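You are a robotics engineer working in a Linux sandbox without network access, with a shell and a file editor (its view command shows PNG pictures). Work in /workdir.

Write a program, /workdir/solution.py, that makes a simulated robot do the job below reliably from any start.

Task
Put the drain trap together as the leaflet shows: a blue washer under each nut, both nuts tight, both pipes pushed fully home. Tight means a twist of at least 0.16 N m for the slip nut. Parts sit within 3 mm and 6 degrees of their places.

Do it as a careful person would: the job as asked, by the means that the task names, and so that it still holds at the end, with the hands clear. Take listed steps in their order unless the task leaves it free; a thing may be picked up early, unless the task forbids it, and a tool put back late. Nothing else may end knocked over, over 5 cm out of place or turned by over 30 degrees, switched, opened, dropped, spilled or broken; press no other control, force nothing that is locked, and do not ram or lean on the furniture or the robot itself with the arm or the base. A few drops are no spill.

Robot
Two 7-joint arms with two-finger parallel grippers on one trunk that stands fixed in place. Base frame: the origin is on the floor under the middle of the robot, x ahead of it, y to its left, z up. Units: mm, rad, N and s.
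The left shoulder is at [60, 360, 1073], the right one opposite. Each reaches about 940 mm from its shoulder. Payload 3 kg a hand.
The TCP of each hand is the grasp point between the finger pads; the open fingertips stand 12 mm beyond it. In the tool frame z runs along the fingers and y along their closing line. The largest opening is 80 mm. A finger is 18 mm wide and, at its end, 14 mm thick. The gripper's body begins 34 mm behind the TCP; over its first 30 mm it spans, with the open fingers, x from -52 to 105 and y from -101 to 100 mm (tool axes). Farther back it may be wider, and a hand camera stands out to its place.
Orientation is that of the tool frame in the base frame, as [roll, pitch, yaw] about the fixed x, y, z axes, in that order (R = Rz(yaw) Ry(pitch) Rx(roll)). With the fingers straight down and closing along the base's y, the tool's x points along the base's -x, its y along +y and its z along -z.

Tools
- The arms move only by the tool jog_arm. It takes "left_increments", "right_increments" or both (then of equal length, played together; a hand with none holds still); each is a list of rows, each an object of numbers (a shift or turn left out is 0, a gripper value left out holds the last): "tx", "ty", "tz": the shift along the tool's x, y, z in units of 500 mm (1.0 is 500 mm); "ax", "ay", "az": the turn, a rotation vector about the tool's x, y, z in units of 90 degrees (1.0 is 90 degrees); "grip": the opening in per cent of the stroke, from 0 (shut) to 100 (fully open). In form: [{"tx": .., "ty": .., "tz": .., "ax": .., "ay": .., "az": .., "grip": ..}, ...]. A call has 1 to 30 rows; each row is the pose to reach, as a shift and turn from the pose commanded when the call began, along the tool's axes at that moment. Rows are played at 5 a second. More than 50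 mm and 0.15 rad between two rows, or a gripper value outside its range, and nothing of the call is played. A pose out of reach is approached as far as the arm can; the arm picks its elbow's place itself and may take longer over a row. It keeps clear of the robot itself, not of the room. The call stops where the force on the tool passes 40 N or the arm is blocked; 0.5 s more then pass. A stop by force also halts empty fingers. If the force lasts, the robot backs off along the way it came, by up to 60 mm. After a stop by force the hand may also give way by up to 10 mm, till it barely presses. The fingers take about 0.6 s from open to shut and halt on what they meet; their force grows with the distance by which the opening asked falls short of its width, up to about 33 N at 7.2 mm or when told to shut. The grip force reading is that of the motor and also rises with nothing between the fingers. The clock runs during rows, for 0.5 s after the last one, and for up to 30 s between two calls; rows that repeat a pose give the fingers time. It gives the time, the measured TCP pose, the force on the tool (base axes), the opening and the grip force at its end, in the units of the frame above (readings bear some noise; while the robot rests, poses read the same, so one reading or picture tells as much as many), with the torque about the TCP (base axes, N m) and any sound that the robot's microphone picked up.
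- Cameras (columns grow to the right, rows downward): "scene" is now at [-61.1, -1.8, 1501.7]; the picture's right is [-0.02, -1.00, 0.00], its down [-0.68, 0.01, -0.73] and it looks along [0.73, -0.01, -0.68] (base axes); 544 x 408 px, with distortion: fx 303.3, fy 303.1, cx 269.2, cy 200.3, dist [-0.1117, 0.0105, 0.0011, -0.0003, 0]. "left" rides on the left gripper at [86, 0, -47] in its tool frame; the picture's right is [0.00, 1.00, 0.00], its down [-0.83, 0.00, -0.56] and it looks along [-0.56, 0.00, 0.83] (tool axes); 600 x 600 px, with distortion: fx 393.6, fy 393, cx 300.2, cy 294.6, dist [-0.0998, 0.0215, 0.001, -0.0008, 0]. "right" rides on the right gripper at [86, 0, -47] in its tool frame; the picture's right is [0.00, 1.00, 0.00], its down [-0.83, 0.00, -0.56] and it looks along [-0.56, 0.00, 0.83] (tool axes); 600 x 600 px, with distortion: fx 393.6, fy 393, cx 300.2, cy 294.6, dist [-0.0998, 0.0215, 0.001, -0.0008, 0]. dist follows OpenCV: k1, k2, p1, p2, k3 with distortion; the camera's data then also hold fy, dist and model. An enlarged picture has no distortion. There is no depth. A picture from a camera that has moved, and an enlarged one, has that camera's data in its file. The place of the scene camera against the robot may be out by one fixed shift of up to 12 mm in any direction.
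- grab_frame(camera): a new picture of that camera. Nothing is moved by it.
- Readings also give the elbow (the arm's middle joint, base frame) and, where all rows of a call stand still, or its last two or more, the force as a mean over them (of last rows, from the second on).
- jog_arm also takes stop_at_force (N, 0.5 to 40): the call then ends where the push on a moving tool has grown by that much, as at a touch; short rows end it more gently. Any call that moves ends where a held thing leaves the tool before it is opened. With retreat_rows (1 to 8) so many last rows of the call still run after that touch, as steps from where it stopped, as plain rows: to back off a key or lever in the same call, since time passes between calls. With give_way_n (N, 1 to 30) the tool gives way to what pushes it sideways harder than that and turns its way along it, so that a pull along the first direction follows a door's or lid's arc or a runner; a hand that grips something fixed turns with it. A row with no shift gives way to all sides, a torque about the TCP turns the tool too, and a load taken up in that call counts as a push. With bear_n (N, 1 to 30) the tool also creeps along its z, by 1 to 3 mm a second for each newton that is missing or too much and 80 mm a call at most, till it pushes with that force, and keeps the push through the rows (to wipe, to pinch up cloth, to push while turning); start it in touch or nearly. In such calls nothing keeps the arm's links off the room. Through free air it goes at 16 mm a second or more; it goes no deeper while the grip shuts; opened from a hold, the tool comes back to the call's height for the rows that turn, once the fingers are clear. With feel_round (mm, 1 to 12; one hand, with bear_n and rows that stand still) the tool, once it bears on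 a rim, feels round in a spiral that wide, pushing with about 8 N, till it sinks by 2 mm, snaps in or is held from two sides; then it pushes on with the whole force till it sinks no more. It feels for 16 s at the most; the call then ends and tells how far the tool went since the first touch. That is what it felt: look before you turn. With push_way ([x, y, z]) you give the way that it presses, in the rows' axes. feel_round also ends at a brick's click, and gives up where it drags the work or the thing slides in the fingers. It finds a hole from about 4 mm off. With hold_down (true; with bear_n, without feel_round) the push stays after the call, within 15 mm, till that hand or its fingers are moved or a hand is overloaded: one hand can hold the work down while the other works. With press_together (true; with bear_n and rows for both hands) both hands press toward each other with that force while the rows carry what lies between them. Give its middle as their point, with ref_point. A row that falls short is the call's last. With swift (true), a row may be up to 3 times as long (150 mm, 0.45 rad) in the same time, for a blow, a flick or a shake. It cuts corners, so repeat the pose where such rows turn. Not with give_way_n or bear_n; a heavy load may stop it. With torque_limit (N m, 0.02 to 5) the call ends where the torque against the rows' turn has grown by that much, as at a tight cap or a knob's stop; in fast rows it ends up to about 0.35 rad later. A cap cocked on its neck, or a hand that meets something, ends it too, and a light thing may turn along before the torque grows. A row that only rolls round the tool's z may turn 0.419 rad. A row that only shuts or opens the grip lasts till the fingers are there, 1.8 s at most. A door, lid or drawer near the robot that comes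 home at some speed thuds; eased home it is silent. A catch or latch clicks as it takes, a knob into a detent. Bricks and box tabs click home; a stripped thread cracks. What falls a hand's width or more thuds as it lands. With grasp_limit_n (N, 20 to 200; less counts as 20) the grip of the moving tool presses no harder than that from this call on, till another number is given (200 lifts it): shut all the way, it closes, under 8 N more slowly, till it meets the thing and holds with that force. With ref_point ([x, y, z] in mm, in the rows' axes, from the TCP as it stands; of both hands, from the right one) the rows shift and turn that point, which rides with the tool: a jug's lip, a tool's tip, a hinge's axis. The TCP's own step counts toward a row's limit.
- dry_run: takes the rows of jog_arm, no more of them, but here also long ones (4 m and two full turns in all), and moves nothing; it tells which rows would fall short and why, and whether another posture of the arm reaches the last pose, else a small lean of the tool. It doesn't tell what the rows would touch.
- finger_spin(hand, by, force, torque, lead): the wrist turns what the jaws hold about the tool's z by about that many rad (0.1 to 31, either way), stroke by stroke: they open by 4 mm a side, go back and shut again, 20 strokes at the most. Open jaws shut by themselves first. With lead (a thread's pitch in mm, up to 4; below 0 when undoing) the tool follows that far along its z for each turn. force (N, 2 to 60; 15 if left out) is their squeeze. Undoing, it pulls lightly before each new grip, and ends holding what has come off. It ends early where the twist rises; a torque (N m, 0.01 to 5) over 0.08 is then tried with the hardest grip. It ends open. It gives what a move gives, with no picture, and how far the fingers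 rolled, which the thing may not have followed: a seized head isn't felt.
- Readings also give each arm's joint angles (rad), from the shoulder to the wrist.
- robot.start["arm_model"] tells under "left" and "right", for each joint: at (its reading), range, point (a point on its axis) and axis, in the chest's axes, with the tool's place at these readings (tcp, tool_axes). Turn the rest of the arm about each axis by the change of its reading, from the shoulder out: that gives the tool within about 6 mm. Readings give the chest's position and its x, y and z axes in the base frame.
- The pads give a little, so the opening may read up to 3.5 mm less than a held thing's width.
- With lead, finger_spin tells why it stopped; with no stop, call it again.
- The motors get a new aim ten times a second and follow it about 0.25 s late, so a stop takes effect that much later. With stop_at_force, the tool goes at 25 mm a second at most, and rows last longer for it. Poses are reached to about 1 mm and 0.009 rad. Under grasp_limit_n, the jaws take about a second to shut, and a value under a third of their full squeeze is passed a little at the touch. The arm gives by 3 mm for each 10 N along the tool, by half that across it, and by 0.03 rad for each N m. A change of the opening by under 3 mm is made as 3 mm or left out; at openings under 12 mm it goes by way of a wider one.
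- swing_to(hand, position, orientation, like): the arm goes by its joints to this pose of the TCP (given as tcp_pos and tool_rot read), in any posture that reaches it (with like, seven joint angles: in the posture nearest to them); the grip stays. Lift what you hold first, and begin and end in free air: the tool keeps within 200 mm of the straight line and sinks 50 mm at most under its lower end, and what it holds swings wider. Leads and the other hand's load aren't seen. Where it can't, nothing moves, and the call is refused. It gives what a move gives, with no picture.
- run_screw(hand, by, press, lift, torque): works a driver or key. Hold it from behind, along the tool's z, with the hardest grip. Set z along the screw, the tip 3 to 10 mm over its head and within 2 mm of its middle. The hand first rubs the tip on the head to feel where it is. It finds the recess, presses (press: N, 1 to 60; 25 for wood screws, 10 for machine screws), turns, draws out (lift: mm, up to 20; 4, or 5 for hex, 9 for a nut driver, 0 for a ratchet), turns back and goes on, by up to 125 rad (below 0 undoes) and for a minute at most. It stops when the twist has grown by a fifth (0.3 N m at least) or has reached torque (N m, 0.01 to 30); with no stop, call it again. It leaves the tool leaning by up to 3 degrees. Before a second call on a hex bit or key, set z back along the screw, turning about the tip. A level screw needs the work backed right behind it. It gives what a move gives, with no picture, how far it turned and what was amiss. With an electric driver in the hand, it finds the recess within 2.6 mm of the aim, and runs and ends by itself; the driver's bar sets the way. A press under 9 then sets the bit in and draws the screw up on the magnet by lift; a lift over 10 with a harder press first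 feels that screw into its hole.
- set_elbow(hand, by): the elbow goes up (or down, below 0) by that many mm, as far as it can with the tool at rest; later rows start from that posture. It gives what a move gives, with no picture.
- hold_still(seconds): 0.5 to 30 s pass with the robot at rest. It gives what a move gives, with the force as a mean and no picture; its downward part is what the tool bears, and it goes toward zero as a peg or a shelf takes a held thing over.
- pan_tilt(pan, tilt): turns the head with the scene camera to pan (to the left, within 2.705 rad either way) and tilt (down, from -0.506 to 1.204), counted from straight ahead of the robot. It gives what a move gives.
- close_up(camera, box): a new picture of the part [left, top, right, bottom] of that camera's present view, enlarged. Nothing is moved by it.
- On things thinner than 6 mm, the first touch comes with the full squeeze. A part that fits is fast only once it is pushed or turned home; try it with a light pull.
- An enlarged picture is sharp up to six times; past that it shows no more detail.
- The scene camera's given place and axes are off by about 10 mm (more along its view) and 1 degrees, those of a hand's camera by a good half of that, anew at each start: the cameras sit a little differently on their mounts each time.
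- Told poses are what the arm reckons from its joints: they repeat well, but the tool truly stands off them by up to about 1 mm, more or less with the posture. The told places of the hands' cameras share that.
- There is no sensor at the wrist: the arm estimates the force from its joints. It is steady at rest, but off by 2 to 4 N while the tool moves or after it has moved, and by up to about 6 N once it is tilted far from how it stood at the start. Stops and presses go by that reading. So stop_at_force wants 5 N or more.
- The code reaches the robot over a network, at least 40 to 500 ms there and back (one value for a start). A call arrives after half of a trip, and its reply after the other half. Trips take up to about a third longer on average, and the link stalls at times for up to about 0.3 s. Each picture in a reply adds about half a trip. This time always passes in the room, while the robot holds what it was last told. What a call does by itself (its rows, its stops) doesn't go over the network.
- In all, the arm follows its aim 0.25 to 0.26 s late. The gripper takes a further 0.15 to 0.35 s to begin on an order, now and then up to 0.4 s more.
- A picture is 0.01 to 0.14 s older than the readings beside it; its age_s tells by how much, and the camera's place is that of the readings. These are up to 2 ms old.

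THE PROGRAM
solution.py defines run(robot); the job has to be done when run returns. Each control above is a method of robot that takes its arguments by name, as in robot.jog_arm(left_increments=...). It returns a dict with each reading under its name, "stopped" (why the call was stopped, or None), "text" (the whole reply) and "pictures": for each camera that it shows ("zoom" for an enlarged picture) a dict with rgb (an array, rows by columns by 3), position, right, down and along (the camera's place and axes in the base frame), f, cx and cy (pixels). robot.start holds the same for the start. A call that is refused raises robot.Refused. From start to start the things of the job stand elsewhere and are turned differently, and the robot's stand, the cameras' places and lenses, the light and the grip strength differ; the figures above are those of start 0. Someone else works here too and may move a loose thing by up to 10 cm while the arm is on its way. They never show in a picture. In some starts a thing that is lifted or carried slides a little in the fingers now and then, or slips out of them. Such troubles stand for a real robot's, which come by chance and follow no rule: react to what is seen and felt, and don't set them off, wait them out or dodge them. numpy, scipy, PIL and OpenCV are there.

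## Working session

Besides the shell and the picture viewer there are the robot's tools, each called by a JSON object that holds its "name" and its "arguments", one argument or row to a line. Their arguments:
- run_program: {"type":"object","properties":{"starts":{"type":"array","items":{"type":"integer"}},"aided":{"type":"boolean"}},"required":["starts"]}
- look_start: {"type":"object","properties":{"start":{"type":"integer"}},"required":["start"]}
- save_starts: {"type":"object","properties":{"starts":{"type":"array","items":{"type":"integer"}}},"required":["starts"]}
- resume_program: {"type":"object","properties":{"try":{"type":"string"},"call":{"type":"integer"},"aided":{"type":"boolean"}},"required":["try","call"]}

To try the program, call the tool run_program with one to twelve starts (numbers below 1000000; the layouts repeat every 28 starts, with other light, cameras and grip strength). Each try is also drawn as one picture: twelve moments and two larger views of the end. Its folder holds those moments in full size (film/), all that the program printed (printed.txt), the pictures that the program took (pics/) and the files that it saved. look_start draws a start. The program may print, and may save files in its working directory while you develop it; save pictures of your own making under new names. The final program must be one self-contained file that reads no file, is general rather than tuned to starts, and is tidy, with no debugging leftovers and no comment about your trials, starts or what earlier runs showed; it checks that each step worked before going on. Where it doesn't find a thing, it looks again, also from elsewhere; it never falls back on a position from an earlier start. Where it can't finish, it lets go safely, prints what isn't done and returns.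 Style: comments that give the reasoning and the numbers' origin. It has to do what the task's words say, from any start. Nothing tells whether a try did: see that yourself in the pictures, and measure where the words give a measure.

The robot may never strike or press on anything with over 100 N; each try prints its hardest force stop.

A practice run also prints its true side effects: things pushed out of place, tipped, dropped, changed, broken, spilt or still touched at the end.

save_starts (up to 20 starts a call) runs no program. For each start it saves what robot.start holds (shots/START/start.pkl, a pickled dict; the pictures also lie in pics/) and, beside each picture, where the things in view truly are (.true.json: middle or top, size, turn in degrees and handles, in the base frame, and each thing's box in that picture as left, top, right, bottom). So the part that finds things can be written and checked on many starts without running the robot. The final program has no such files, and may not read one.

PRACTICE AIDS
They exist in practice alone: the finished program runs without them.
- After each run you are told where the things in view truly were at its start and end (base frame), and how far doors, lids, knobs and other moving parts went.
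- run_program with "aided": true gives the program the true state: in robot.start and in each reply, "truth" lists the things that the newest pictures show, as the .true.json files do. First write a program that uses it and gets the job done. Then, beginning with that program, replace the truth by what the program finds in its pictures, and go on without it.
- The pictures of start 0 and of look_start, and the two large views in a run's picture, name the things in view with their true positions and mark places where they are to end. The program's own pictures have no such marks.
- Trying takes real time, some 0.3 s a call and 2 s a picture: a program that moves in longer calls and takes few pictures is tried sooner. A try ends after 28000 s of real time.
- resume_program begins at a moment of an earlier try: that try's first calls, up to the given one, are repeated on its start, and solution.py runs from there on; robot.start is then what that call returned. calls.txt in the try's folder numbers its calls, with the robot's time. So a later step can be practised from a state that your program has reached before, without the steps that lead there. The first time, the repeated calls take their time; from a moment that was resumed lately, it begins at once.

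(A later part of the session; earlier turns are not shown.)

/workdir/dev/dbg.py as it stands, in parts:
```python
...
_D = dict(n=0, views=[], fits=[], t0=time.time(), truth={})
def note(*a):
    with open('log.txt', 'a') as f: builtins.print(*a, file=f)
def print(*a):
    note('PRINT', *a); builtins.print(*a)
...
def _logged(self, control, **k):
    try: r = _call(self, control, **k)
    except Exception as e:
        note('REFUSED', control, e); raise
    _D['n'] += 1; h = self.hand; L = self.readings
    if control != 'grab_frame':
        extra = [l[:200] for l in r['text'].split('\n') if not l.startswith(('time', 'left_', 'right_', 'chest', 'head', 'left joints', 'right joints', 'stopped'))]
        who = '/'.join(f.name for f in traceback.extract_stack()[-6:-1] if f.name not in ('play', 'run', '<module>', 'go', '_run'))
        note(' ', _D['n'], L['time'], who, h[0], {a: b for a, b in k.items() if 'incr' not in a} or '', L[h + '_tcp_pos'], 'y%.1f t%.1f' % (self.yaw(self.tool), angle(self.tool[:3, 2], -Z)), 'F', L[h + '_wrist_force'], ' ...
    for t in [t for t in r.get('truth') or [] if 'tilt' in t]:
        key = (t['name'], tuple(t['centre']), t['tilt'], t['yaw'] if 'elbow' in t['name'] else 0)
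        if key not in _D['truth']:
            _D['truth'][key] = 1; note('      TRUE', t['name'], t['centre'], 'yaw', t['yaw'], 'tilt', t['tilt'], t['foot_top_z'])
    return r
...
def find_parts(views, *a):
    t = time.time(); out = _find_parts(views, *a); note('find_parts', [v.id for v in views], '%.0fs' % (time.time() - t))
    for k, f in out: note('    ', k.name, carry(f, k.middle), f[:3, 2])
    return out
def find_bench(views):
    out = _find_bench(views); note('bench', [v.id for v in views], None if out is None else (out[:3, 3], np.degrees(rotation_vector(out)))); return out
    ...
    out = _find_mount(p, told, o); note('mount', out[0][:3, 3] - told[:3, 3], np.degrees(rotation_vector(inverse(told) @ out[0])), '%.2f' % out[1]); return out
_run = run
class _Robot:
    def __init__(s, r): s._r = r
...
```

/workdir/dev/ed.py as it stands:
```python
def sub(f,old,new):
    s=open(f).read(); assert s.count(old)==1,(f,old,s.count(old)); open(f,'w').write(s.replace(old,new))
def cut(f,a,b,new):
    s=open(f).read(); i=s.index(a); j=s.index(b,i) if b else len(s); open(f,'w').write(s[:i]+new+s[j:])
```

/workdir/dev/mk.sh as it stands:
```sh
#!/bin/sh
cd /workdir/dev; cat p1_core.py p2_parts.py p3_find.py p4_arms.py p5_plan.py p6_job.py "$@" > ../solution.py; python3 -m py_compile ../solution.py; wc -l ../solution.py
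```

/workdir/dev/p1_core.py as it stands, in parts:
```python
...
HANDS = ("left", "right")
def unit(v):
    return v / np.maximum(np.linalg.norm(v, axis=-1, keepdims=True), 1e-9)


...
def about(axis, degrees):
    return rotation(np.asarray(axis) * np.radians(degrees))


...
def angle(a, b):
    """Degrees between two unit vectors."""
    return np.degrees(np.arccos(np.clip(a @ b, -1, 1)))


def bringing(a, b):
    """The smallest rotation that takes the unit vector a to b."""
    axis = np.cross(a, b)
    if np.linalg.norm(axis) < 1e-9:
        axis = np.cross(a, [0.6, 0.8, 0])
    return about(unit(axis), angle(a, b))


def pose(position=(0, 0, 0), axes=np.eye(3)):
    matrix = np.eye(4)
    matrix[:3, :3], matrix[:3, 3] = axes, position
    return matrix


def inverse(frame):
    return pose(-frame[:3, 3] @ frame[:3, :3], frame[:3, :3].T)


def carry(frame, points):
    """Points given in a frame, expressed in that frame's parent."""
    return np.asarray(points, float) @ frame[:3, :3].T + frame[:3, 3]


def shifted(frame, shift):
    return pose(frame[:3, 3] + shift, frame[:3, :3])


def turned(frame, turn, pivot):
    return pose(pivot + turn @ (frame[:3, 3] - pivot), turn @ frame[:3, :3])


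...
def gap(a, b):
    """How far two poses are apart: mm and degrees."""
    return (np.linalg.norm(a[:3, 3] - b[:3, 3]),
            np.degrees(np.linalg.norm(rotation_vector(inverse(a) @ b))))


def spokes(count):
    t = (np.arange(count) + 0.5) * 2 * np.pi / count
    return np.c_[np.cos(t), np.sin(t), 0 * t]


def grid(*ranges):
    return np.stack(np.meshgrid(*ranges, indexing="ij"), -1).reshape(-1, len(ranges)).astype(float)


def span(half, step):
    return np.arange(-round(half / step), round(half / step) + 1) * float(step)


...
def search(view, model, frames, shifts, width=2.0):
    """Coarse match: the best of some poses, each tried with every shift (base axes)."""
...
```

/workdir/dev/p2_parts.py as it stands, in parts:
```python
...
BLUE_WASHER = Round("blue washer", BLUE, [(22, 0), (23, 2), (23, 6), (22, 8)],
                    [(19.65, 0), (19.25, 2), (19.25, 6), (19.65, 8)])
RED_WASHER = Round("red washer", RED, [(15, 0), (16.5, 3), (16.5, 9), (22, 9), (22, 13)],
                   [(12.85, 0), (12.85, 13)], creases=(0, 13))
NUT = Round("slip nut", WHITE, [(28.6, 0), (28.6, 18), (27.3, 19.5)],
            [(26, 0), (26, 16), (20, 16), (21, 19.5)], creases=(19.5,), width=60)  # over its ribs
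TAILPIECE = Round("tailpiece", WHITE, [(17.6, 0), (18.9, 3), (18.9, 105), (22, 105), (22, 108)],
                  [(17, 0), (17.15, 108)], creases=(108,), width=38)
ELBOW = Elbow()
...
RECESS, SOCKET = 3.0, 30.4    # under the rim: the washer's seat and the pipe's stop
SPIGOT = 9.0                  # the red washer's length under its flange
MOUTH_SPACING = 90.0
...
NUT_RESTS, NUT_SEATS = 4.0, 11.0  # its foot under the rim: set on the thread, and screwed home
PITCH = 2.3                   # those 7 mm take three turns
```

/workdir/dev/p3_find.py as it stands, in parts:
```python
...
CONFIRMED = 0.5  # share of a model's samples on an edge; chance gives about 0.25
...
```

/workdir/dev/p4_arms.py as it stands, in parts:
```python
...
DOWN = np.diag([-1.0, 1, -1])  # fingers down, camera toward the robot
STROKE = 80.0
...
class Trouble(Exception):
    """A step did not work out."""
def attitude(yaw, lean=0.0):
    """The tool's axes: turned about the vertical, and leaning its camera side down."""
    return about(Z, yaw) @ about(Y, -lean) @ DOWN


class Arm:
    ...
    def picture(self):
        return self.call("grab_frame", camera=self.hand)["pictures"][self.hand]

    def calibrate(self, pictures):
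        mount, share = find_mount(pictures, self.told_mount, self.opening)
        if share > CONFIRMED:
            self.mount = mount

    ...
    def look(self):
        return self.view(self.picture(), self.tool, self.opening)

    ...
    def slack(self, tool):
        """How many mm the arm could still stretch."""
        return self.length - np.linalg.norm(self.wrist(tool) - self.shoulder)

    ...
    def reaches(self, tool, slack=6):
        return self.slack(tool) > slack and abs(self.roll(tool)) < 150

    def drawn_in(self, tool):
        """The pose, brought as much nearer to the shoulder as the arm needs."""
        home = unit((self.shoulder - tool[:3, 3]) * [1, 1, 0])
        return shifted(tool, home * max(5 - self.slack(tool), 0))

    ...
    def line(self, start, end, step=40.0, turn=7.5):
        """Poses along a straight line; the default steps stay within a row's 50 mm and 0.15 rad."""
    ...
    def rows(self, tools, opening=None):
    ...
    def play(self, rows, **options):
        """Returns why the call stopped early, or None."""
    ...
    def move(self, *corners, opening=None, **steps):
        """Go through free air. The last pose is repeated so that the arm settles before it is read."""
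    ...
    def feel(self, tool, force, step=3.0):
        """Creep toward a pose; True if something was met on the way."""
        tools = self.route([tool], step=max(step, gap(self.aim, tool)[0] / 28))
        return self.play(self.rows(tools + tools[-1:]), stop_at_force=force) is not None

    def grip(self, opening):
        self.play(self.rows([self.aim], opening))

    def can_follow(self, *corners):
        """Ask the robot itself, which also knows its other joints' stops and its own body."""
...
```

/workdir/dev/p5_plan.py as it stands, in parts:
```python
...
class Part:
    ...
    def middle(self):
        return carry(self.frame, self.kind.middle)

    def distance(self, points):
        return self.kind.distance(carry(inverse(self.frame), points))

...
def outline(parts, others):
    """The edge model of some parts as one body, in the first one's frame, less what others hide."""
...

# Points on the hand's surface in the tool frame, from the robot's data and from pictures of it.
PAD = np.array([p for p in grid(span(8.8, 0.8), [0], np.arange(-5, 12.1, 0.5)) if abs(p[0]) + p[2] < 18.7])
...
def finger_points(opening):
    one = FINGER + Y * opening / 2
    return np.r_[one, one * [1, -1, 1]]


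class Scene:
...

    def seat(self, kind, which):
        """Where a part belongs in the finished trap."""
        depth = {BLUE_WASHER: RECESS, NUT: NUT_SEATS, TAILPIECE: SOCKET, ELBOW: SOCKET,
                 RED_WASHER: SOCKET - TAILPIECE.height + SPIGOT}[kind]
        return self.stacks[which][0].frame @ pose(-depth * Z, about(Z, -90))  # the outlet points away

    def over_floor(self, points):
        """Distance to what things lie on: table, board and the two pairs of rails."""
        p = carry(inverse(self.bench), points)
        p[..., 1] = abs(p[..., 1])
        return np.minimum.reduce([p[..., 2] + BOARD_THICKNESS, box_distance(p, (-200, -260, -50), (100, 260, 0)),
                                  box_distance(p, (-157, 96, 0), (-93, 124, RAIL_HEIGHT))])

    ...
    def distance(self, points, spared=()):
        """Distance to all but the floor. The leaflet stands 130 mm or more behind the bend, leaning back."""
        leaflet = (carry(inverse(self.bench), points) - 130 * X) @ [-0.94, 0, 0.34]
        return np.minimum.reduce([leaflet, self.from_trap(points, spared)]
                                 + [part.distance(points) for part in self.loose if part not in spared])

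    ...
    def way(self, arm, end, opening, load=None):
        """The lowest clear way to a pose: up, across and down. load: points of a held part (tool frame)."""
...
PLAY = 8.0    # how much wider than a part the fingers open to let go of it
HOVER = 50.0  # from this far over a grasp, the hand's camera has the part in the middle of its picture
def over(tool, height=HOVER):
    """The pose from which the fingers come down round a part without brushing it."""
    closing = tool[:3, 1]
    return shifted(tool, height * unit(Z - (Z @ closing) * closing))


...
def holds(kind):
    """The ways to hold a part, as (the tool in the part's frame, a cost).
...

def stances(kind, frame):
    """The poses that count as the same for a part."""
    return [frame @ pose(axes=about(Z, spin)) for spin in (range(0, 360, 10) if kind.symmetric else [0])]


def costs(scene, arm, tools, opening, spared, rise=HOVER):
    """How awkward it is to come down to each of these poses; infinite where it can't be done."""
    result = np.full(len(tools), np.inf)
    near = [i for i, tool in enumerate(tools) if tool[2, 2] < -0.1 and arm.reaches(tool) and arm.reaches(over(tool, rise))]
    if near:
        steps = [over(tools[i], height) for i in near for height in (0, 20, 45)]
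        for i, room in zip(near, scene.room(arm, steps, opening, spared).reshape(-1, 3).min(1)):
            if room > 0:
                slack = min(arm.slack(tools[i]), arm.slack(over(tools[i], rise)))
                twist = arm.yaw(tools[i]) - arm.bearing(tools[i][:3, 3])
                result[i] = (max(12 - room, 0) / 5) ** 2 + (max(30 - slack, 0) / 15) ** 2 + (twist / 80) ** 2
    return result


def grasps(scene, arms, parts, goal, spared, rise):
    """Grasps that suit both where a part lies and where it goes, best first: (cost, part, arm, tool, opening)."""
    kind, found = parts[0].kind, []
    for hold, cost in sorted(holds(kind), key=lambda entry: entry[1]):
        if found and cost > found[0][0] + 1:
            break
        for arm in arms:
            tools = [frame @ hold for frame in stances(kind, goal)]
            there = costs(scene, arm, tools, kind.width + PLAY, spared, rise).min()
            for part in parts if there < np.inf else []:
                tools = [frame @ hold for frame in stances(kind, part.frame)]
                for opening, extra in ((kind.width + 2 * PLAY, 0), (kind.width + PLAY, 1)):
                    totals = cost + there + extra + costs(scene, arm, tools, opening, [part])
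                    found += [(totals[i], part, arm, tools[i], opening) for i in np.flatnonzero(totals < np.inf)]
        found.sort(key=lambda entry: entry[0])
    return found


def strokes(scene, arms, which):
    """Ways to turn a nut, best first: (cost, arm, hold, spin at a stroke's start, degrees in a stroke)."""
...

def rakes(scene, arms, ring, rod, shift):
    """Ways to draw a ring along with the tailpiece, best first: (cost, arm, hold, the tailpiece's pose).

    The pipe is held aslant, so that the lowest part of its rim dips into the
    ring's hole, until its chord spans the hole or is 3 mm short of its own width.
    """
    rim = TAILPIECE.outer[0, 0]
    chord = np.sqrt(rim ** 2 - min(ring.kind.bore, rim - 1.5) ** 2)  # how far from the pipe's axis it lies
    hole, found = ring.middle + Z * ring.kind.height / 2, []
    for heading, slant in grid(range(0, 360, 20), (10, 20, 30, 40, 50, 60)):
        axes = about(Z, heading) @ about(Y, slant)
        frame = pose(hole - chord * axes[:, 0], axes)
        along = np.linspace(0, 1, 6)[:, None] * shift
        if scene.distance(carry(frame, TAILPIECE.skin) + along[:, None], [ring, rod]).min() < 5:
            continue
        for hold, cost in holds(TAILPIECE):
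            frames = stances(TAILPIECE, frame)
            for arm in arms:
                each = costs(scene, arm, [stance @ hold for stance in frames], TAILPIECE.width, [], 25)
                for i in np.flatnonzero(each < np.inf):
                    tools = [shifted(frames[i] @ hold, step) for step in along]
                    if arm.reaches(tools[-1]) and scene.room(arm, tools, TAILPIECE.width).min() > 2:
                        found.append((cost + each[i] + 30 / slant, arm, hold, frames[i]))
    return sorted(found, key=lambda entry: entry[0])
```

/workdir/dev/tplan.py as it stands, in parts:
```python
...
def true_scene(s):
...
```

```bash
cd /workdir/dev; python3 - <<'E'
from ed import *
cut('p5_plan.py','def rakes(',None,'''def rake_pose(scene, arm, pipe, hold, ring, shift):
    """The best pose of the tool in which a held pipe can draw a ring along by the shift, or None.

    The pipe stands aslant, so that the lowest part of its rim dips into the
    ring's hole until it spans the hole, or nearly its own width.
    """
    chord = np.sqrt(PIPE_END ** 2 - min(ring.kind.bore, PIPE_END - 1.5) ** 2)  # from the pipe's axis
    hole, along, found = ring.middle + Z * ring.kind.height / 2, np.linspace(0, 1, 8)[:, None] * shift, []
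    for heading, slant in grid(range(0, 360, 20), (20, 30, 40, 50)):
        axes = about(Z, heading) @ about(Y, slant)
        frames = spun(pose(hole - chord * axes[:, 0], axes))
        each = costs(scene, arm, [frame @ hold for frame in frames], pipe.width, [], 25)
        for i in np.flatnonzero(each < np.inf):
            tools = [shifted(frames[i] @ hold, step) for step in along]
            skin = carry(frames[i], pipe.skin) + along[:, None]
            room = min(scene.room(arm, tools, pipe.width).min(), scene.distance(skin, [ring]).min())
            if room > 3 and scene.over_floor(skin).min() > 3 and arm.reaches(tools[-1]):
                found.append((each[i] + abs(slant - 30) / 20 + 20 / room, tools[0]))
    return min(found, key=lambda entry: entry[0])[1] if found else None


''')
cut('p5_plan.py','def stances(','def costs(','''def spun(frame):
    return [frame @ pose(axes=about(Z, spin)) for spin in range(0, 360, 10)]


def stances(kind, frame):
    """The poses that count as the same for a part."""
    return spun(frame) if kind.symmetric else [frame]


''')
cut('p5_plan.py','    def seat(','    def over_floor','''    def base(self, kind, which):
        """What a part is fitted to. The tailpiece has some play, so for the red washer it counts alone."""
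        stack = self.stacks[which]
        return [part for part in stack if part.kind is TAILPIECE] if kind is RED_WASHER else stack

    def seat(self, kind, which):
        """Where a part belongs in the finished trap."""
        if kind is RED_WASHER:
            frames = [part.frame for part in self.base(kind, which)] + [self.seat(TAILPIECE, which)]
            return frames[0] @ pose((TAILPIECE.height - SPIGOT) * Z)
        depth = {BLUE_WASHER: RECESS, NUT: NUT_SEATS}.get(kind, SOCKET)
        return self.stacks[which][0].frame @ pose(-depth * Z, about(Z, -90))  # the outlet points away

    def entry(self, kind, which):
        """How far over its seat a part's lower face is level with the top of what it goes onto."""
        return {BLUE_WASHER: RECESS, NUT: NUT_SEATS - RECESS + BLUE_WASHER.height,
                RED_WASHER: SPIGOT}.get(kind, SOCKET - NUT_SEATS + NUT.height)

''')
cut('p5_plan.py','    def entry(','    def over_floor','')
cut('p5_plan.py','def grasps(','    for hold, cost in sorted','''def grasps(scene, arms, parts, which):
    """Grasps that suit both where a part lies and where it goes, best first: (cost, part, arm, tool, opening)."""
    kind, found = parts[0].kind, []
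''')
sub('p5_plan.py','''stances(kind, goal)]
            there = costs(scene, arm, tools, kind.width + PLAY, spared, rise).min()''','''stances(kind, scene.seat(kind, which))]
            there = costs(scene, arm, tools, kind.width + PLAY, scene.stacks[which], ENTRY[kind] + 40).min()''')
sub('p5_plan.py','''                tools = [frame @ hold for frame in stances(kind, part.frame)]
''','''                tools = [frame @ hold for frame in stances(kind, part.frame)]
                # A part that lies on a mouth is taken from there as it was put there, with the fingers at the rim.
                spared = [part] + [other for other in scene.fitted if other.distance(part.middle) < 12]
''')
sub('p5_plan.py',"costs(scene, arm, tools, opening, [part])","costs(scene, arm, tools, opening, spared)")
sub('p2_parts.py','''PITCH = 2.3                   # those 7 mm take three turns
''','''NUT_TURNS = 3                 # from the one to the other
PIPE_END = 17.6               # the radius of the pipes' chamfered ends
# How far over its seat a part's lower face is level with the top of what it goes onto.
ENTRY = {BLUE_WASHER: RECESS, NUT: NUT_SEATS - RECESS + BLUE_WASHER.height, RED_WASHER: SPIGOT,
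         TAILPIECE: SOCKET - NUT_SEATS + NUT.height, ELBOW: SOCKET - NUT_SEATS + NUT.height}
''')
sub('dbg.py',"""'o', L[h + '_opening'],""","""'E', L[h + '_elbow'], 'o', L[h + '_opening'],""")
sub('dbg.py',"_run = run\n","""_seated = Job.seated
def _seated2(self, part, which):
    ok = _seated(self, part, which); off = inverse(self.scene.seat(part.kind, which)) @ part.frame
    if np.linalg.norm(off[:3, 3]) < 40: note('SEAT', ok, part.kind.name, which, off[:3, 3], 'tilt %.1f' % angle(off[:3, 2], Z))
    return ok
Job.seated = _seated2
_attempt = Job.attempt
def _attempt2(self, *step):
    note('STEP', _D['n'], step[0], step[1].name, step[2], 'real %.0f' % (time.time() - _D['t0']))
    sc = self.scene
    _D.setdefault('states', {})[_D['n']] = dict(bench=sc.bench, loose=[(p.kind.name, p.frame) for p in sc.loose], stacks={w: [(p.kind.name, p.frame) for p in s] for w, s in sc.stacks.items()},
        todo=[(a, k.name, w) for a, k, w in self.todo], arms=[{k: v for k, v in a.__dict__.items() if k not in ('robot', 'readings')} for a in self.arms])
    pickle.dump(_D['states'], open('states.pkl', 'wb'))
    return _attempt(self, *step)
Job.attempt = _attempt2
_run = run
""")
E
cat > p6_job.py <<'E'
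# ---------------------------------------------------------------------------
# The job
# ---------------------------------------------------------------------------

# The leaflet's steps. Of a pair the low mouth goes first, while the hand still clears the high one.
# The elbow turns freely in its mouth, so its direction is checked when all else is done.
STEPS = [("fit", BLUE_WASHER, "low"), ("fit", BLUE_WASHER, "high"),
         ("fit", NUT, "low"), ("tighten", NUT, "low"), ("fit", NUT, "high"), ("tighten", NUT, "high"),
         ("fit", TAILPIECE, "high"), ("fit", ELBOW, "low"), ("fit", RED_WASHER, "high"), ("align", ELBOW, "low")]
ATTEMPTS = 7
TOUCH = 7.0  # N: just over the force reading's error in motion
PUSH = 11.0  # N: with the stop's delay about 15, and a pipe begins to slide in the fingers at 25
TWIST = 0.4  # N m: the 0.16 that is asked for, and room for the reading's error of 0.2


class Load:
    """A part in a hand. hold is the tool's pose in the part's frame."""

    def __init__(self, part, arm):
        self.part, self.kind, self.arm = part, part.kind, arm
        self.origin, self.taken = part.frame, arm.aim
        self.hold = inverse(part.frame) @ arm.tool

    @property
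    def skin(self):
        return carry(inverse(self.hold), self.kind.skin)

    @property
    def held(self):
        return abs(self.arm.opening - (self.kind.width - 1.5)) < 3  # the pads give by about 1.5 mm


def level(part):
    """One picture gives a tilt to a degree or two; a part with under five lies flat."""
    axis = part.frame[:3, 2]
    if part.kind.symmetric and abs(axis[2]) > 0.996:
        part.frame = turned(part.frame, bringing(axis, np.sign(axis[2]) * Z), part.middle)


class Job:
    def __init__(self, robot):
        readings = dict(robot.start)
        self.robot, self.arms = robot, [Arm(robot, readings, hand) for hand in HANDS]
        self.scene, self.load, self.todo = None, None, list(STEPS)

    # Getting about

    def park(self, arm):
        aside = pose(arm.shoulder + [400, 70 * arm.side, 40], DOWN)
        if gap(arm.aim, aside)[0] > 20:
            arm.move(*self.scene.way(arm, aside, STROKE), opening=STROKE)

    def travel(self, arm, tool, opening=None):
        """Go to a pose. The other arm first steps aside, unless it is two hands' widths away."""
        other = self.arms[arm is self.arms[0]]
        if min(arm.side * (end[1, 3] - other.aim[1, 3]) for end in (arm.aim, tool)) < 390 or self.load:
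            self.park(other)
        skin = self.load.skin if self.load else None
        arm.move(*self.scene.way(arm, tool, max(opening or 0, arm.opening), skin), opening=opening)

    def rise(self, arm, height=HOVER):
        arm.move(arm.drawn_in(over(arm.aim, height)), step=13)

    # Looking

    def first_look(self):
        """Calibrate the cameras and find the bend, from well above anything on a table."""
        shots = {arm: [(self.robot.start["pictures"][arm.hand], arm.tool, arm.opening)] for arm in self.arms}
        for ahead, aside, yaw in ((620, 230, 15), (700, 330, 50), (620, 170, -10), (740, 400, 80)):
            views = []
            for arm in sorted(self.arms, key=lambda arm: arm.side * arm.aim[1, 3]):
                arm.move(pose([ahead, aside * arm.side, 1140], attitude(-yaw * arm.side)), opening=STROKE)
            for arm in self.arms:
                shots[arm].append((arm.picture(), arm.tool, arm.opening))
                arm.calibrate([picture for picture, _, _ in shots[arm]])
                views += [arm.view(*shot) for shot in shots[arm][1:]]
            bench = find_bench(views) if len(views) > 2 else None
            if bench is not None:
                self.scene = Scene(bench)
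                return views
        raise Trouble("the trap bend was not found")

    def survey(self, views=()):
        """Find the parts that are still loose, looking from more and more places until all are found."""
        views, wanted = list(views), [kind for action, kind, _ in self.todo if action == "fit"]
        places = [(-170, 200, 380, 15), (-30, 290, 340, 70), (-150, 60, 330, 0), (0, 150, 330, 90),
                  (-150, 330, 380, -20), (-300, 200, 380, 0)]
        for ahead, aside, above, yaw in places[bool(views):] if wanted else []:
            for arm in sorted(self.arms, key=lambda arm: -arm.aim[0, 3]):
                place = carry(self.scene.bench, [ahead, aside * arm.side, above])
                self.travel(arm, arm.drawn_in(pose(place, attitude(-yaw * arm.side))), STROKE)
                views.append(arm.look())
            if len(views) > 2:
                self.scene.loose = [Part(*found) for found in find_parts(views, self.scene, wanted)]
                if len(self.scene.loose) == len(wanted):
                    break

    def measure(self, views, parts, doubt, tilt):
        """Refit some parts as one body that may be out by doubt (mm) and tilt (degrees). False if it isn't there."""
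        kind, before = parts[0].kind, parts[0].frame
        model = outline(parts, self.scene.parts + ([self.load.part] if self.load else []))
        frame = search(views[-1], model, [before], grid(span(doubt, 1), span(doubt, 1), span(2, 2)), 3.0)
        loose = [2, 2, 2, tilt, tilt, 0 if kind.symmetric else tilt]
        frame, share = fit(views, model, frame, loose, pivot=kind.middle)
        if share > CONFIRMED:
            for part in parts:
                part.frame = frame @ inverse(before) @ part.frame
        return share > CONFIRMED

    def look_at_load(self):
        """Measure the hold anew: a part can slide between the pads, and turn about their closing line."""
        load, kind = self.load, self.load.kind
        view, tool = load.arm.look(), load.arm.tool
        if not load.held:
            raise Trouble(f"the {kind.name} is not in the fingers")
        load.part.frame = before = tool @ inverse(load.hold)
        model, loose = outline([load.part], self.scene.parts), [2, 2, 2, 4, 4, 0 if kind.symmetric else 4]
        frames = [turned(before, about(tool[:3, 1], degrees), tool[:3, 3]) for degrees in span(24, 3)]
        slid = search(view, model, frames, grid(span(12, 1), [0], span(12, 1)) @ tool[:3, :3].T, 3.0)
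        frame, share = max((fit([view], model, first, loose, pivot=load.hold[:3, 3]) for first in (before, slid)),
                           key=lambda entry: entry[1])
        if share < 0.7 * CONFIRMED:
            raise Trouble(f"the {kind.name} is not seen in the fingers")
        load.part.frame, load.hold = frame, inverse(frame) @ tool
        return view

    def seated(self, part, which):
        """Whether a part sits as it should when let go: a nut on top of its thread, the others home."""
        off = inverse(self.scene.seat(part.kind, which)) @ part.frame
        rest = (NUT_SEATS - NUT_RESTS) * (part.kind is NUT)
        # The pipes lean by up to 4 degrees in their mouths. A washer that hangs on its rim leans by nearly 4.
        most = 6 if part.kind in (TAILPIECE, ELBOW) else 3
        return angle(off[:3, 2], Z) < most and np.hypot(*off[:2, 3]) < 3 and abs(off[2, 3] - rest) < 2.5

    # Handling

    def pick(self, parts, which):
        """Take up the handiest of some like parts, with a hold that suits the mouth."""
        kind = parts[0].kind
        for part in parts:
            level(part)
        for _, part, arm, tool, opening in grasps(self.scene, self.arms, parts, which)[:25]:
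            if arm.can_follow(over(tool), tool):
                break
        else:
            raise Trouble(f"no grasp reaches the {kind.name}")
        hold = inverse(part.frame) @ tool
        self.travel(arm, over(tool), opening)
        for height in (20, None):
            if not self.measure([arm.look()], [part], 6, 4):
                raise Trouble(f"the {kind.name} is no longer where it was seen")
            level(part)
            if height:
                arm.move(over(part.frame @ hold, height), step=10)
        if arm.feel(part.frame @ hold, TOUCH, 5) and gap(arm.tool, part.frame @ hold)[0] > 3:
            raise Trouble(f"the fingers met something beside the {kind.name}")
        arm.grip(kind.width - 8)  # the full squeeze
        self.load = Load(part, arm)
        self.scene.loose.remove(part)
        self.rise(arm)
        self.look_at_load()

    def release(self):
        load, self.load = self.load, None
        load.part.frame = load.arm.tool @ inverse(load.hold)
        self.scene.loose.append(load.part)
        load.arm.grip(load.kind.width + PLAY + 6 * (load.kind is TAILPIECE))  # its flange has to pass
        self.rise(load.arm)

    def put_back(self):
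        """Set the load down where it was taken from."""
        load, arm = self.load, self.load.arm
        tools = [load.taken] + [frame @ load.hold for frame in stances(load.kind, load.origin)]
        each = costs(self.scene, arm, tools, load.kind.width + PLAY, self.scene.fitted)
        tool = tools[np.argmin(np.r_[1e6, each[1:]])]  # as it was taken, if the hold it has now allows nothing else
        self.travel(arm, over(tool))
        arm.feel(shifted(tool, -2 * Z), TOUCH)
        self.release()

    def let_go(self):
        """Whatever went wrong, end with both hands empty and off the work."""
        if self.load and self.load.held:
            self.rise(self.load.arm)
            self.put_back()
        self.load = None
        for arm in self.arms:
            if arm.aim[2, 3] < self.scene.bench[2, 3] + 300:
                arm.grip(min(arm.opening + 10, STROKE))
                self.rise(arm)

    def lower(self, which):
        """Bring the load over its mouth, line the two up in the same pictures, and lower it until it stops."""
        load, kind, arm, scene = self.load, self.load.kind, self.load.arm, self.scene
        spins = stances(kind, pose())
        each = costs(scene, arm, [scene.seat(kind, which) @ spin @ load.hold for spin in spins],
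                     kind.width + PLAY, scene.stacks[which], ENTRY[kind] + 20)
        if each.min() == np.inf:
            raise Trouble(f"the {kind.name} can't be fitted the way it is held")

        def tool(height):
            return shifted(scene.seat(kind, which), height * Z) @ spins[each.argmin()] @ load.hold

        def height(points):
            return (carry(arm.tool, points)[..., 2] - scene.seat(kind, which)[2, 3]).min()

        self.travel(arm, arm.drawn_in(tool(ENTRY[kind] + 40)))
        for then in (20, 4):
            if not self.measure([self.look_at_load()], scene.base(kind, which), 5, 2 * (kind is RED_WASHER)):
                print(f"the {which} mouth was not made out")
            arm.move(tool(ENTRY[kind] + then), step=10)
        for nudge in [0 * X] + list(1.2 * spokes(5)[[0, 2, 4, 1, 3]]):
            self.look_at_load()
            arm.move(shifted(tool(ENTRY[kind] + 2), nudge), step=5)
            arm.feel(shifted(tool(-12), nudge), PUSH if kind in (TAILPIECE, ELBOW) else TOUCH, 2)
            left = height(inverse(load.hold)[:3, 3])
            if kind in (BLUE_WASHER, RED_WASHER):  # the fingertips stop on the rim, and it drops the rest of the way
                left = min(left, height(finger_points(arm.opening)) - ENTRY[kind])
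            if left < 2 + (NUT_SEATS - NUT_RESTS) * (kind is NUT):
                return
            arm.move(shifted(arm.aim, Z * (ENTRY[kind] + 5 - height(inverse(load.hold)[:3, 3]))), step=8)
        raise Trouble(f"the {kind.name} does not go down at the {which} mouth")

    # Parts behind the bend, where no hand can get at them

    def reachable(self, ring, which):
        """Whether a ring can be grasped once the pipes are out of the way."""
        scene = copy.copy(self.scene)
        scene.loose = [ring] if ring.kind is RED_WASHER else scene.loose
        level(ring)
        return bool(grasps(scene, self.arms, [ring], which))

    def plan_rake(self, ring, which):
        """The shortest clear pull after which the ring can be grasped, and the tool's pose for it."""
        load, scene = self.load, copy.copy(self.scene)
        scene.loose = [part for part in scene.loose if part is not ring]
        if ring.kind is not RED_WASHER:  # the pipe will go back to its place
            scene.loose.append(Part(load.kind, load.origin))
        skin = carry(ring.frame, ring.kind.skin)
        shifts = grid([0, -25, -60], load.arm.side * np.arange(0, 200, 30), [0]) @ scene.bench[:3, :3].T
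        for shift in sorted(shifts, key=np.linalg.norm)[1:]:
            beyond = shift + 15 * unit(shift)  # the ring trails the pipe
            if (scene.distance(skin + np.linspace(0.1, 1, 15)[:, None, None] * beyond).min() > 3
                    and grasps(scene, self.arms, [Part(ring.kind, shifted(ring.frame, shift))], which)):
                tool = rake_pose(self.scene, load.arm, load.kind, load.hold, ring, beyond)
                if tool is not None and load.arm.can_follow(over(tool, 25), tool, shifted(tool, beyond)):
                    return tool, beyond
        return None, None

    def rake(self, ring, which):
        """Draw a ring into reach with the pipe that is in the hand."""
        load, arm = self.load, self.load.arm
        for _ in range(3):
            tool, shift = (None, None) if self.reachable(ring, which) else self.plan_rake(ring, which)
            if tool is None:
                return
            pipe = shifted(tool @ inverse(load.hold), -ring.middle)
            self.travel(arm, shifted(tool, 25 * Z))
            self.measure([self.look_at_load()], [ring], 6, 0)
            tool = shifted(pipe, ring.middle) @ load.hold
            arm.move(shifted(tool, 10 * Z), step=8)
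            arm.feel(shifted(tool, -Z), TOUCH, 2)
            start = arm.aim
            arm.feel(shifted(start, shift), PUSH, 5)
            along = np.linspace(0, 1.1, 80)[:, None] * (arm.aim - start)[:3, 3]
            arm.move(shifted(arm.aim, 30 * Z), step=10)
            view = self.look_at_load()
            shifts = (along[:, None] + span(9, 1.5)[:, None] * np.cross(Z, unit(shift))).reshape(-1, 3)
            before, ring.frame = ring.frame, search(view, ring.kind.edges, [ring.frame], shifts, 3.0)
            if not self.measure([view], [ring], 3, 0):
                ring.frame = before

    # The steps

    def fit(self, kind, which):
        scene = self.scene
        parts = [part for part in scene.loose if part.kind is kind]
        if not parts:
            raise Trouble(f"no {kind.name} was found")
        part = next((part for part in parts if self.seated(part, which)), None)
        if part is None:
            if kind in (BLUE_WASHER, NUT) and not any(self.reachable(part, which) for part in parts):
                self.fetch(parts[0], which)
            self.pick(parts, which)
            part, arm = self.load.part, self.load.arm
            for ring in list(scene.loose):
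                if kind in (TAILPIECE, ELBOW) and ring.kind is RED_WASHER:
                    self.rake(ring, "high")
            self.lower(which)
            self.release()
            if not (self.measure([arm.look()], [part], 3, 4) and self.seated(part, which)):
                raise Trouble(f"the {kind.name} does not sit right at the {which} mouth")
        if kind in (BLUE_WASHER, NUT):
            part.frame = shifted(scene.seat(kind, which), Z * (NUT_SEATS - NUT_RESTS) * (kind is NUT))
        scene.loose.remove(part)
        scene.stacks[which].append(part)

    def fetch(self, ring, which):
        """Borrow the pipe on the ring's side of the bend to rake it out."""
        high = carry(inverse(self.scene.bench), ring.middle)[1] > MOUTH_SPACING / 4
        pipes = [part for part in self.scene.loose if part.kind is (TAILPIECE if high else ELBOW)]
        if pipes:
            self.pick(pipes, "high" if high else "low")
            self.rake(ring, which)
            self.put_back()

    def tighten(self, kind, which):
        """Screw the nut down stroke by stroke, until two fresh grips in a row stall at the twist."""
        scene, nut, travel = self.scene, self.scene.stacks[which][-1], NUT_SEATS - NUT_RESTS

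        def tool(spin, height):
            return scene.seat(kind, which) @ pose(height * Z, about(Z, first - spin)) @ hold

        def arc(start, end, pace):
            return [tool(*at) for at in np.linspace(start, end, int(abs(end[0] - start[0]) / pace) + 2)[1:]]

        for _, arm, hold, first, most in strokes(scene, self.arms, which)[:25]:
            if arm.can_follow(over(tool(0, travel)), *arc((0, travel), (most, 0), 20)):
                break
        else:
            raise Trouble(f"no hand can turn the nut at the {which} mouth")
        height = (nut.frame - scene.seat(kind, which))[2, 3]
        self.travel(arm, over(tool(0, height)), kind.width + PLAY)
        for then in (20, 12):
            if not self.measure([arm.look()], scene.stacks[which], 4, 0):
                raise Trouble(f"the nut is not seen on the {which} mouth")
            arm.move(over(tool(0, height), then), step=10)
        arm.feel(tool(0, height), TOUCH, 5)
        fall, spin, stalls = travel / (360 * NUT_TURNS), 0, 0
        left = height / fall
        while stalls < 2 and left > -540:
            # The twist rises within the thread's last 15 degrees; from there on it goes slowly, not to overshoot.
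            sweep, pace = (min(most, left - 20), 7.5) if left > 35 else (min(most, 50), 2)
            back = arc((spin, height), (0, height - 0.5), 20)  # that half millimetre presses it onto the thread
            arm.play(arm.rows([arm.aim] + back, kind.width + PLAY) + arm.rows(back[-1:]) + arm.rows(back[-1:], 0),
                     swift=True)
            if abs(arm.opening - kind.width) > 4:
                raise Trouble(f"the fingers did not close on the nut at the {which} mouth")
            turn = arc((0, height - 0.5), (sweep, max(left - sweep, 0) * fall - 0.5), pace)
            stopped = arm.play(arm.rows(turn), torque_limit=TWIST)
            spin = gap(arm.tool, back[-1])[1]
            stalls = stalls + 1 if stopped and spin < 15 else 0  # the bend's play and the pads' give make up 8
            left -= spin
            height = max(left, 0) * fall
            nut.frame = shifted(scene.seat(kind, which), height * Z)
        arm.grip(kind.width + PLAY)
        self.rise(arm)
        self.measure([arm.look()], [nut], 2, 3)
        height = (nut.frame - scene.seat(kind, which))[2, 3]
        nut.frame = shifted(scene.seat(kind, which), Z * np.clip(height, 0, travel) * (height > 2.5))
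        if stalls < 2 or height > 2.5:
            raise Trouble(f"the nut at the {which} mouth is not down and tight")

    def align(self, kind, which):
        """See that the outlet points straight away from the bend, and turn the elbow if it doesn't."""
        scene, elbow = self.scene, self.scene.stacks[which][-1]
        opening = kind.width + 3 * PLAY
        ways = [(cost + costs(scene, arm, [elbow.frame @ hold], opening, [elbow])[0], arm, hold)
                for arm in self.arms for hold, cost in holds(kind)]
        cost, arm, hold = min(ways, key=lambda entry: entry[0])
        if cost == np.inf:
            raise Trouble("no hand can turn the elbow")
        self.travel(arm, over(elbow.frame @ hold), opening)
        for _ in range(4):
            view, axis = arm.look(), scene.seat(kind, which)[:3, 3]
            swings = [turned(elbow.frame, about(Z, degrees), axis) for degrees in span(30, 1)]
            elbow.frame = search(view, outline([elbow], scene.parts), swings, grid(*3 * [span(1.5, 1.5)]), 3.0)
            if not self.measure([view], [elbow], 2, 4):
                raise Trouble("the elbow is not seen in its mouth")
            outlet = (inverse(scene.seat(kind, which)) @ elbow.frame)[:3, 0]
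            swing = np.degrees(np.arctan2(outlet[1], outlet[0]))
            if abs(swing) < 1.2:  # the outlet's end is then within 2 mm of its place
                return
            arm.move(over(elbow.frame @ hold, 30), step=10)
            arm.feel(elbow.frame @ hold, TOUCH, 5)
            arm.grip(kind.width - 4)
            elbow.frame = turned(elbow.frame, about(Z, -swing), axis)
            arm.move(elbow.frame @ hold, step=3)
            arm.grip(opening)
            self.rise(arm)
        raise Trouble("the elbow does not stay in line")

    def attempt(self, action, kind, which):
        """After any trouble the hands let go and all loose parts are looked for anew."""
        for tries in range(ATTEMPTS):
            try:
                if tries:
                    self.let_go()
                    self.survey()
                return getattr(self, action)(kind, which)
            except (Trouble, self.robot.Refused) as trouble:
                print(trouble)
        raise Trouble(f"{ATTEMPTS} attempts failed")

    def run(self):
        try:
            self.survey(self.first_look())
            while self.todo:
                self.attempt(*self.todo[0])
                self.todo.pop(0)
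        except (Trouble, self.robot.Refused) as trouble:
            print(f"Giving up: {trouble}")
        try:
            if self.scene:
                self.let_go()
                for arm in self.arms:
                    self.park(arm)
        except (Trouble, self.robot.Refused) as trouble:
            print(f"The hands may not be clear: {trouble}")
        for action, kind, which in self.todo:
            print(f"Not done: {action} the {kind.name} at the {which} mouth")
        if not self.todo:
            print("The trap is together.")


def run(robot):
    Job(robot).run()
E
sed -i '1s/^import cv2/import copy\n\nimport cv2/' p1_core.py
cat > trake.py <<'E'
exec(open('tplan.py').read().split("if __name__")[0]); exec(open('p6_job.py').read())
Arm.can_follow=lambda *a:True
for s in (1,2,27,21):
  for k,w in ((TAILPIECE,'high'),(ELBOW,'low'))[:1+(s!=21)]:
    sc,arms=true_scene(s); t0=time.time(); J=Job(arms[0].robot); J.scene=sc
    ring=max([p for p in sc.loose if p.kind in(NUT,RED_WASHER)],key=lambda p:p.middle[0]); rod=[p for p in sc.loose if p.kind is k][0]
    for w2 in('low','high'):
        for k2 in(BLUE_WASHER,NUT): sc.stacks[w2].append(Part(k2,sc.seat(k2,w2)))
    if k is ELBOW: sc.stacks['high'].append(Part(TAILPIECE,sc.seat(TAILPIECE,'high'))); sc.loose=[ring,rod]
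    _,_,a,tool,o=grasps(sc,arms,[rod],w)[0]; sc.loose.remove(rod)
    J.load=Load(rod,a); J.load.hold=inverse(rod.frame)@tool
    t,sh=J.plan_rake(ring,'high')
    print(s,k.name,sh,round(time.time()-t0),end=' ')
    if t is not None: print(a.hand,'axis',(t@inverse(J.load.hold))[:3,2],'tool',t[:3,3],t[:3,2],round(a.yaw(t)),'slack',round(a.slack(t)),sc.room(a,[t],38),end='')
    print()
E
python3 trake.py; ./mk.sh dbg.py
```

```text
1 tailpiece None 10 
1 outlet elbow [   0. -165.    0.] 5 right axis [-0.38 -0.32  0.87] tool [870.77 -38.91 848.15] [ 0.46  0.57 -0.69] 104 slack 33 [15.09]
2 tailpiece None 9 
2 outlet elbow [   0. -195.    0.] 4 right axis [-0.25 -0.43  0.87] tool [872.31 -16.98 840.12] [ 0.34  0.66 -0.67] 102 slack 13 [4.72]
27 tailpiece None 7 
27 outlet elbow [   0. -165.    0.] 4 right axis [-0.25 -0.43  0.87] tool [849.86 -62.58 834.92] [ 0.43  0.6  -0.67] 80 slack 55 [22.36]
21 tailpiece [ 0. 75.  0.] 8 left axis [-0.09  0.49  0.87] tool [874.55 141.9  860.66] [ 0.26 -0.48 -0.84] 3 slack 29 [24.39]
1570 ../solution.py
```

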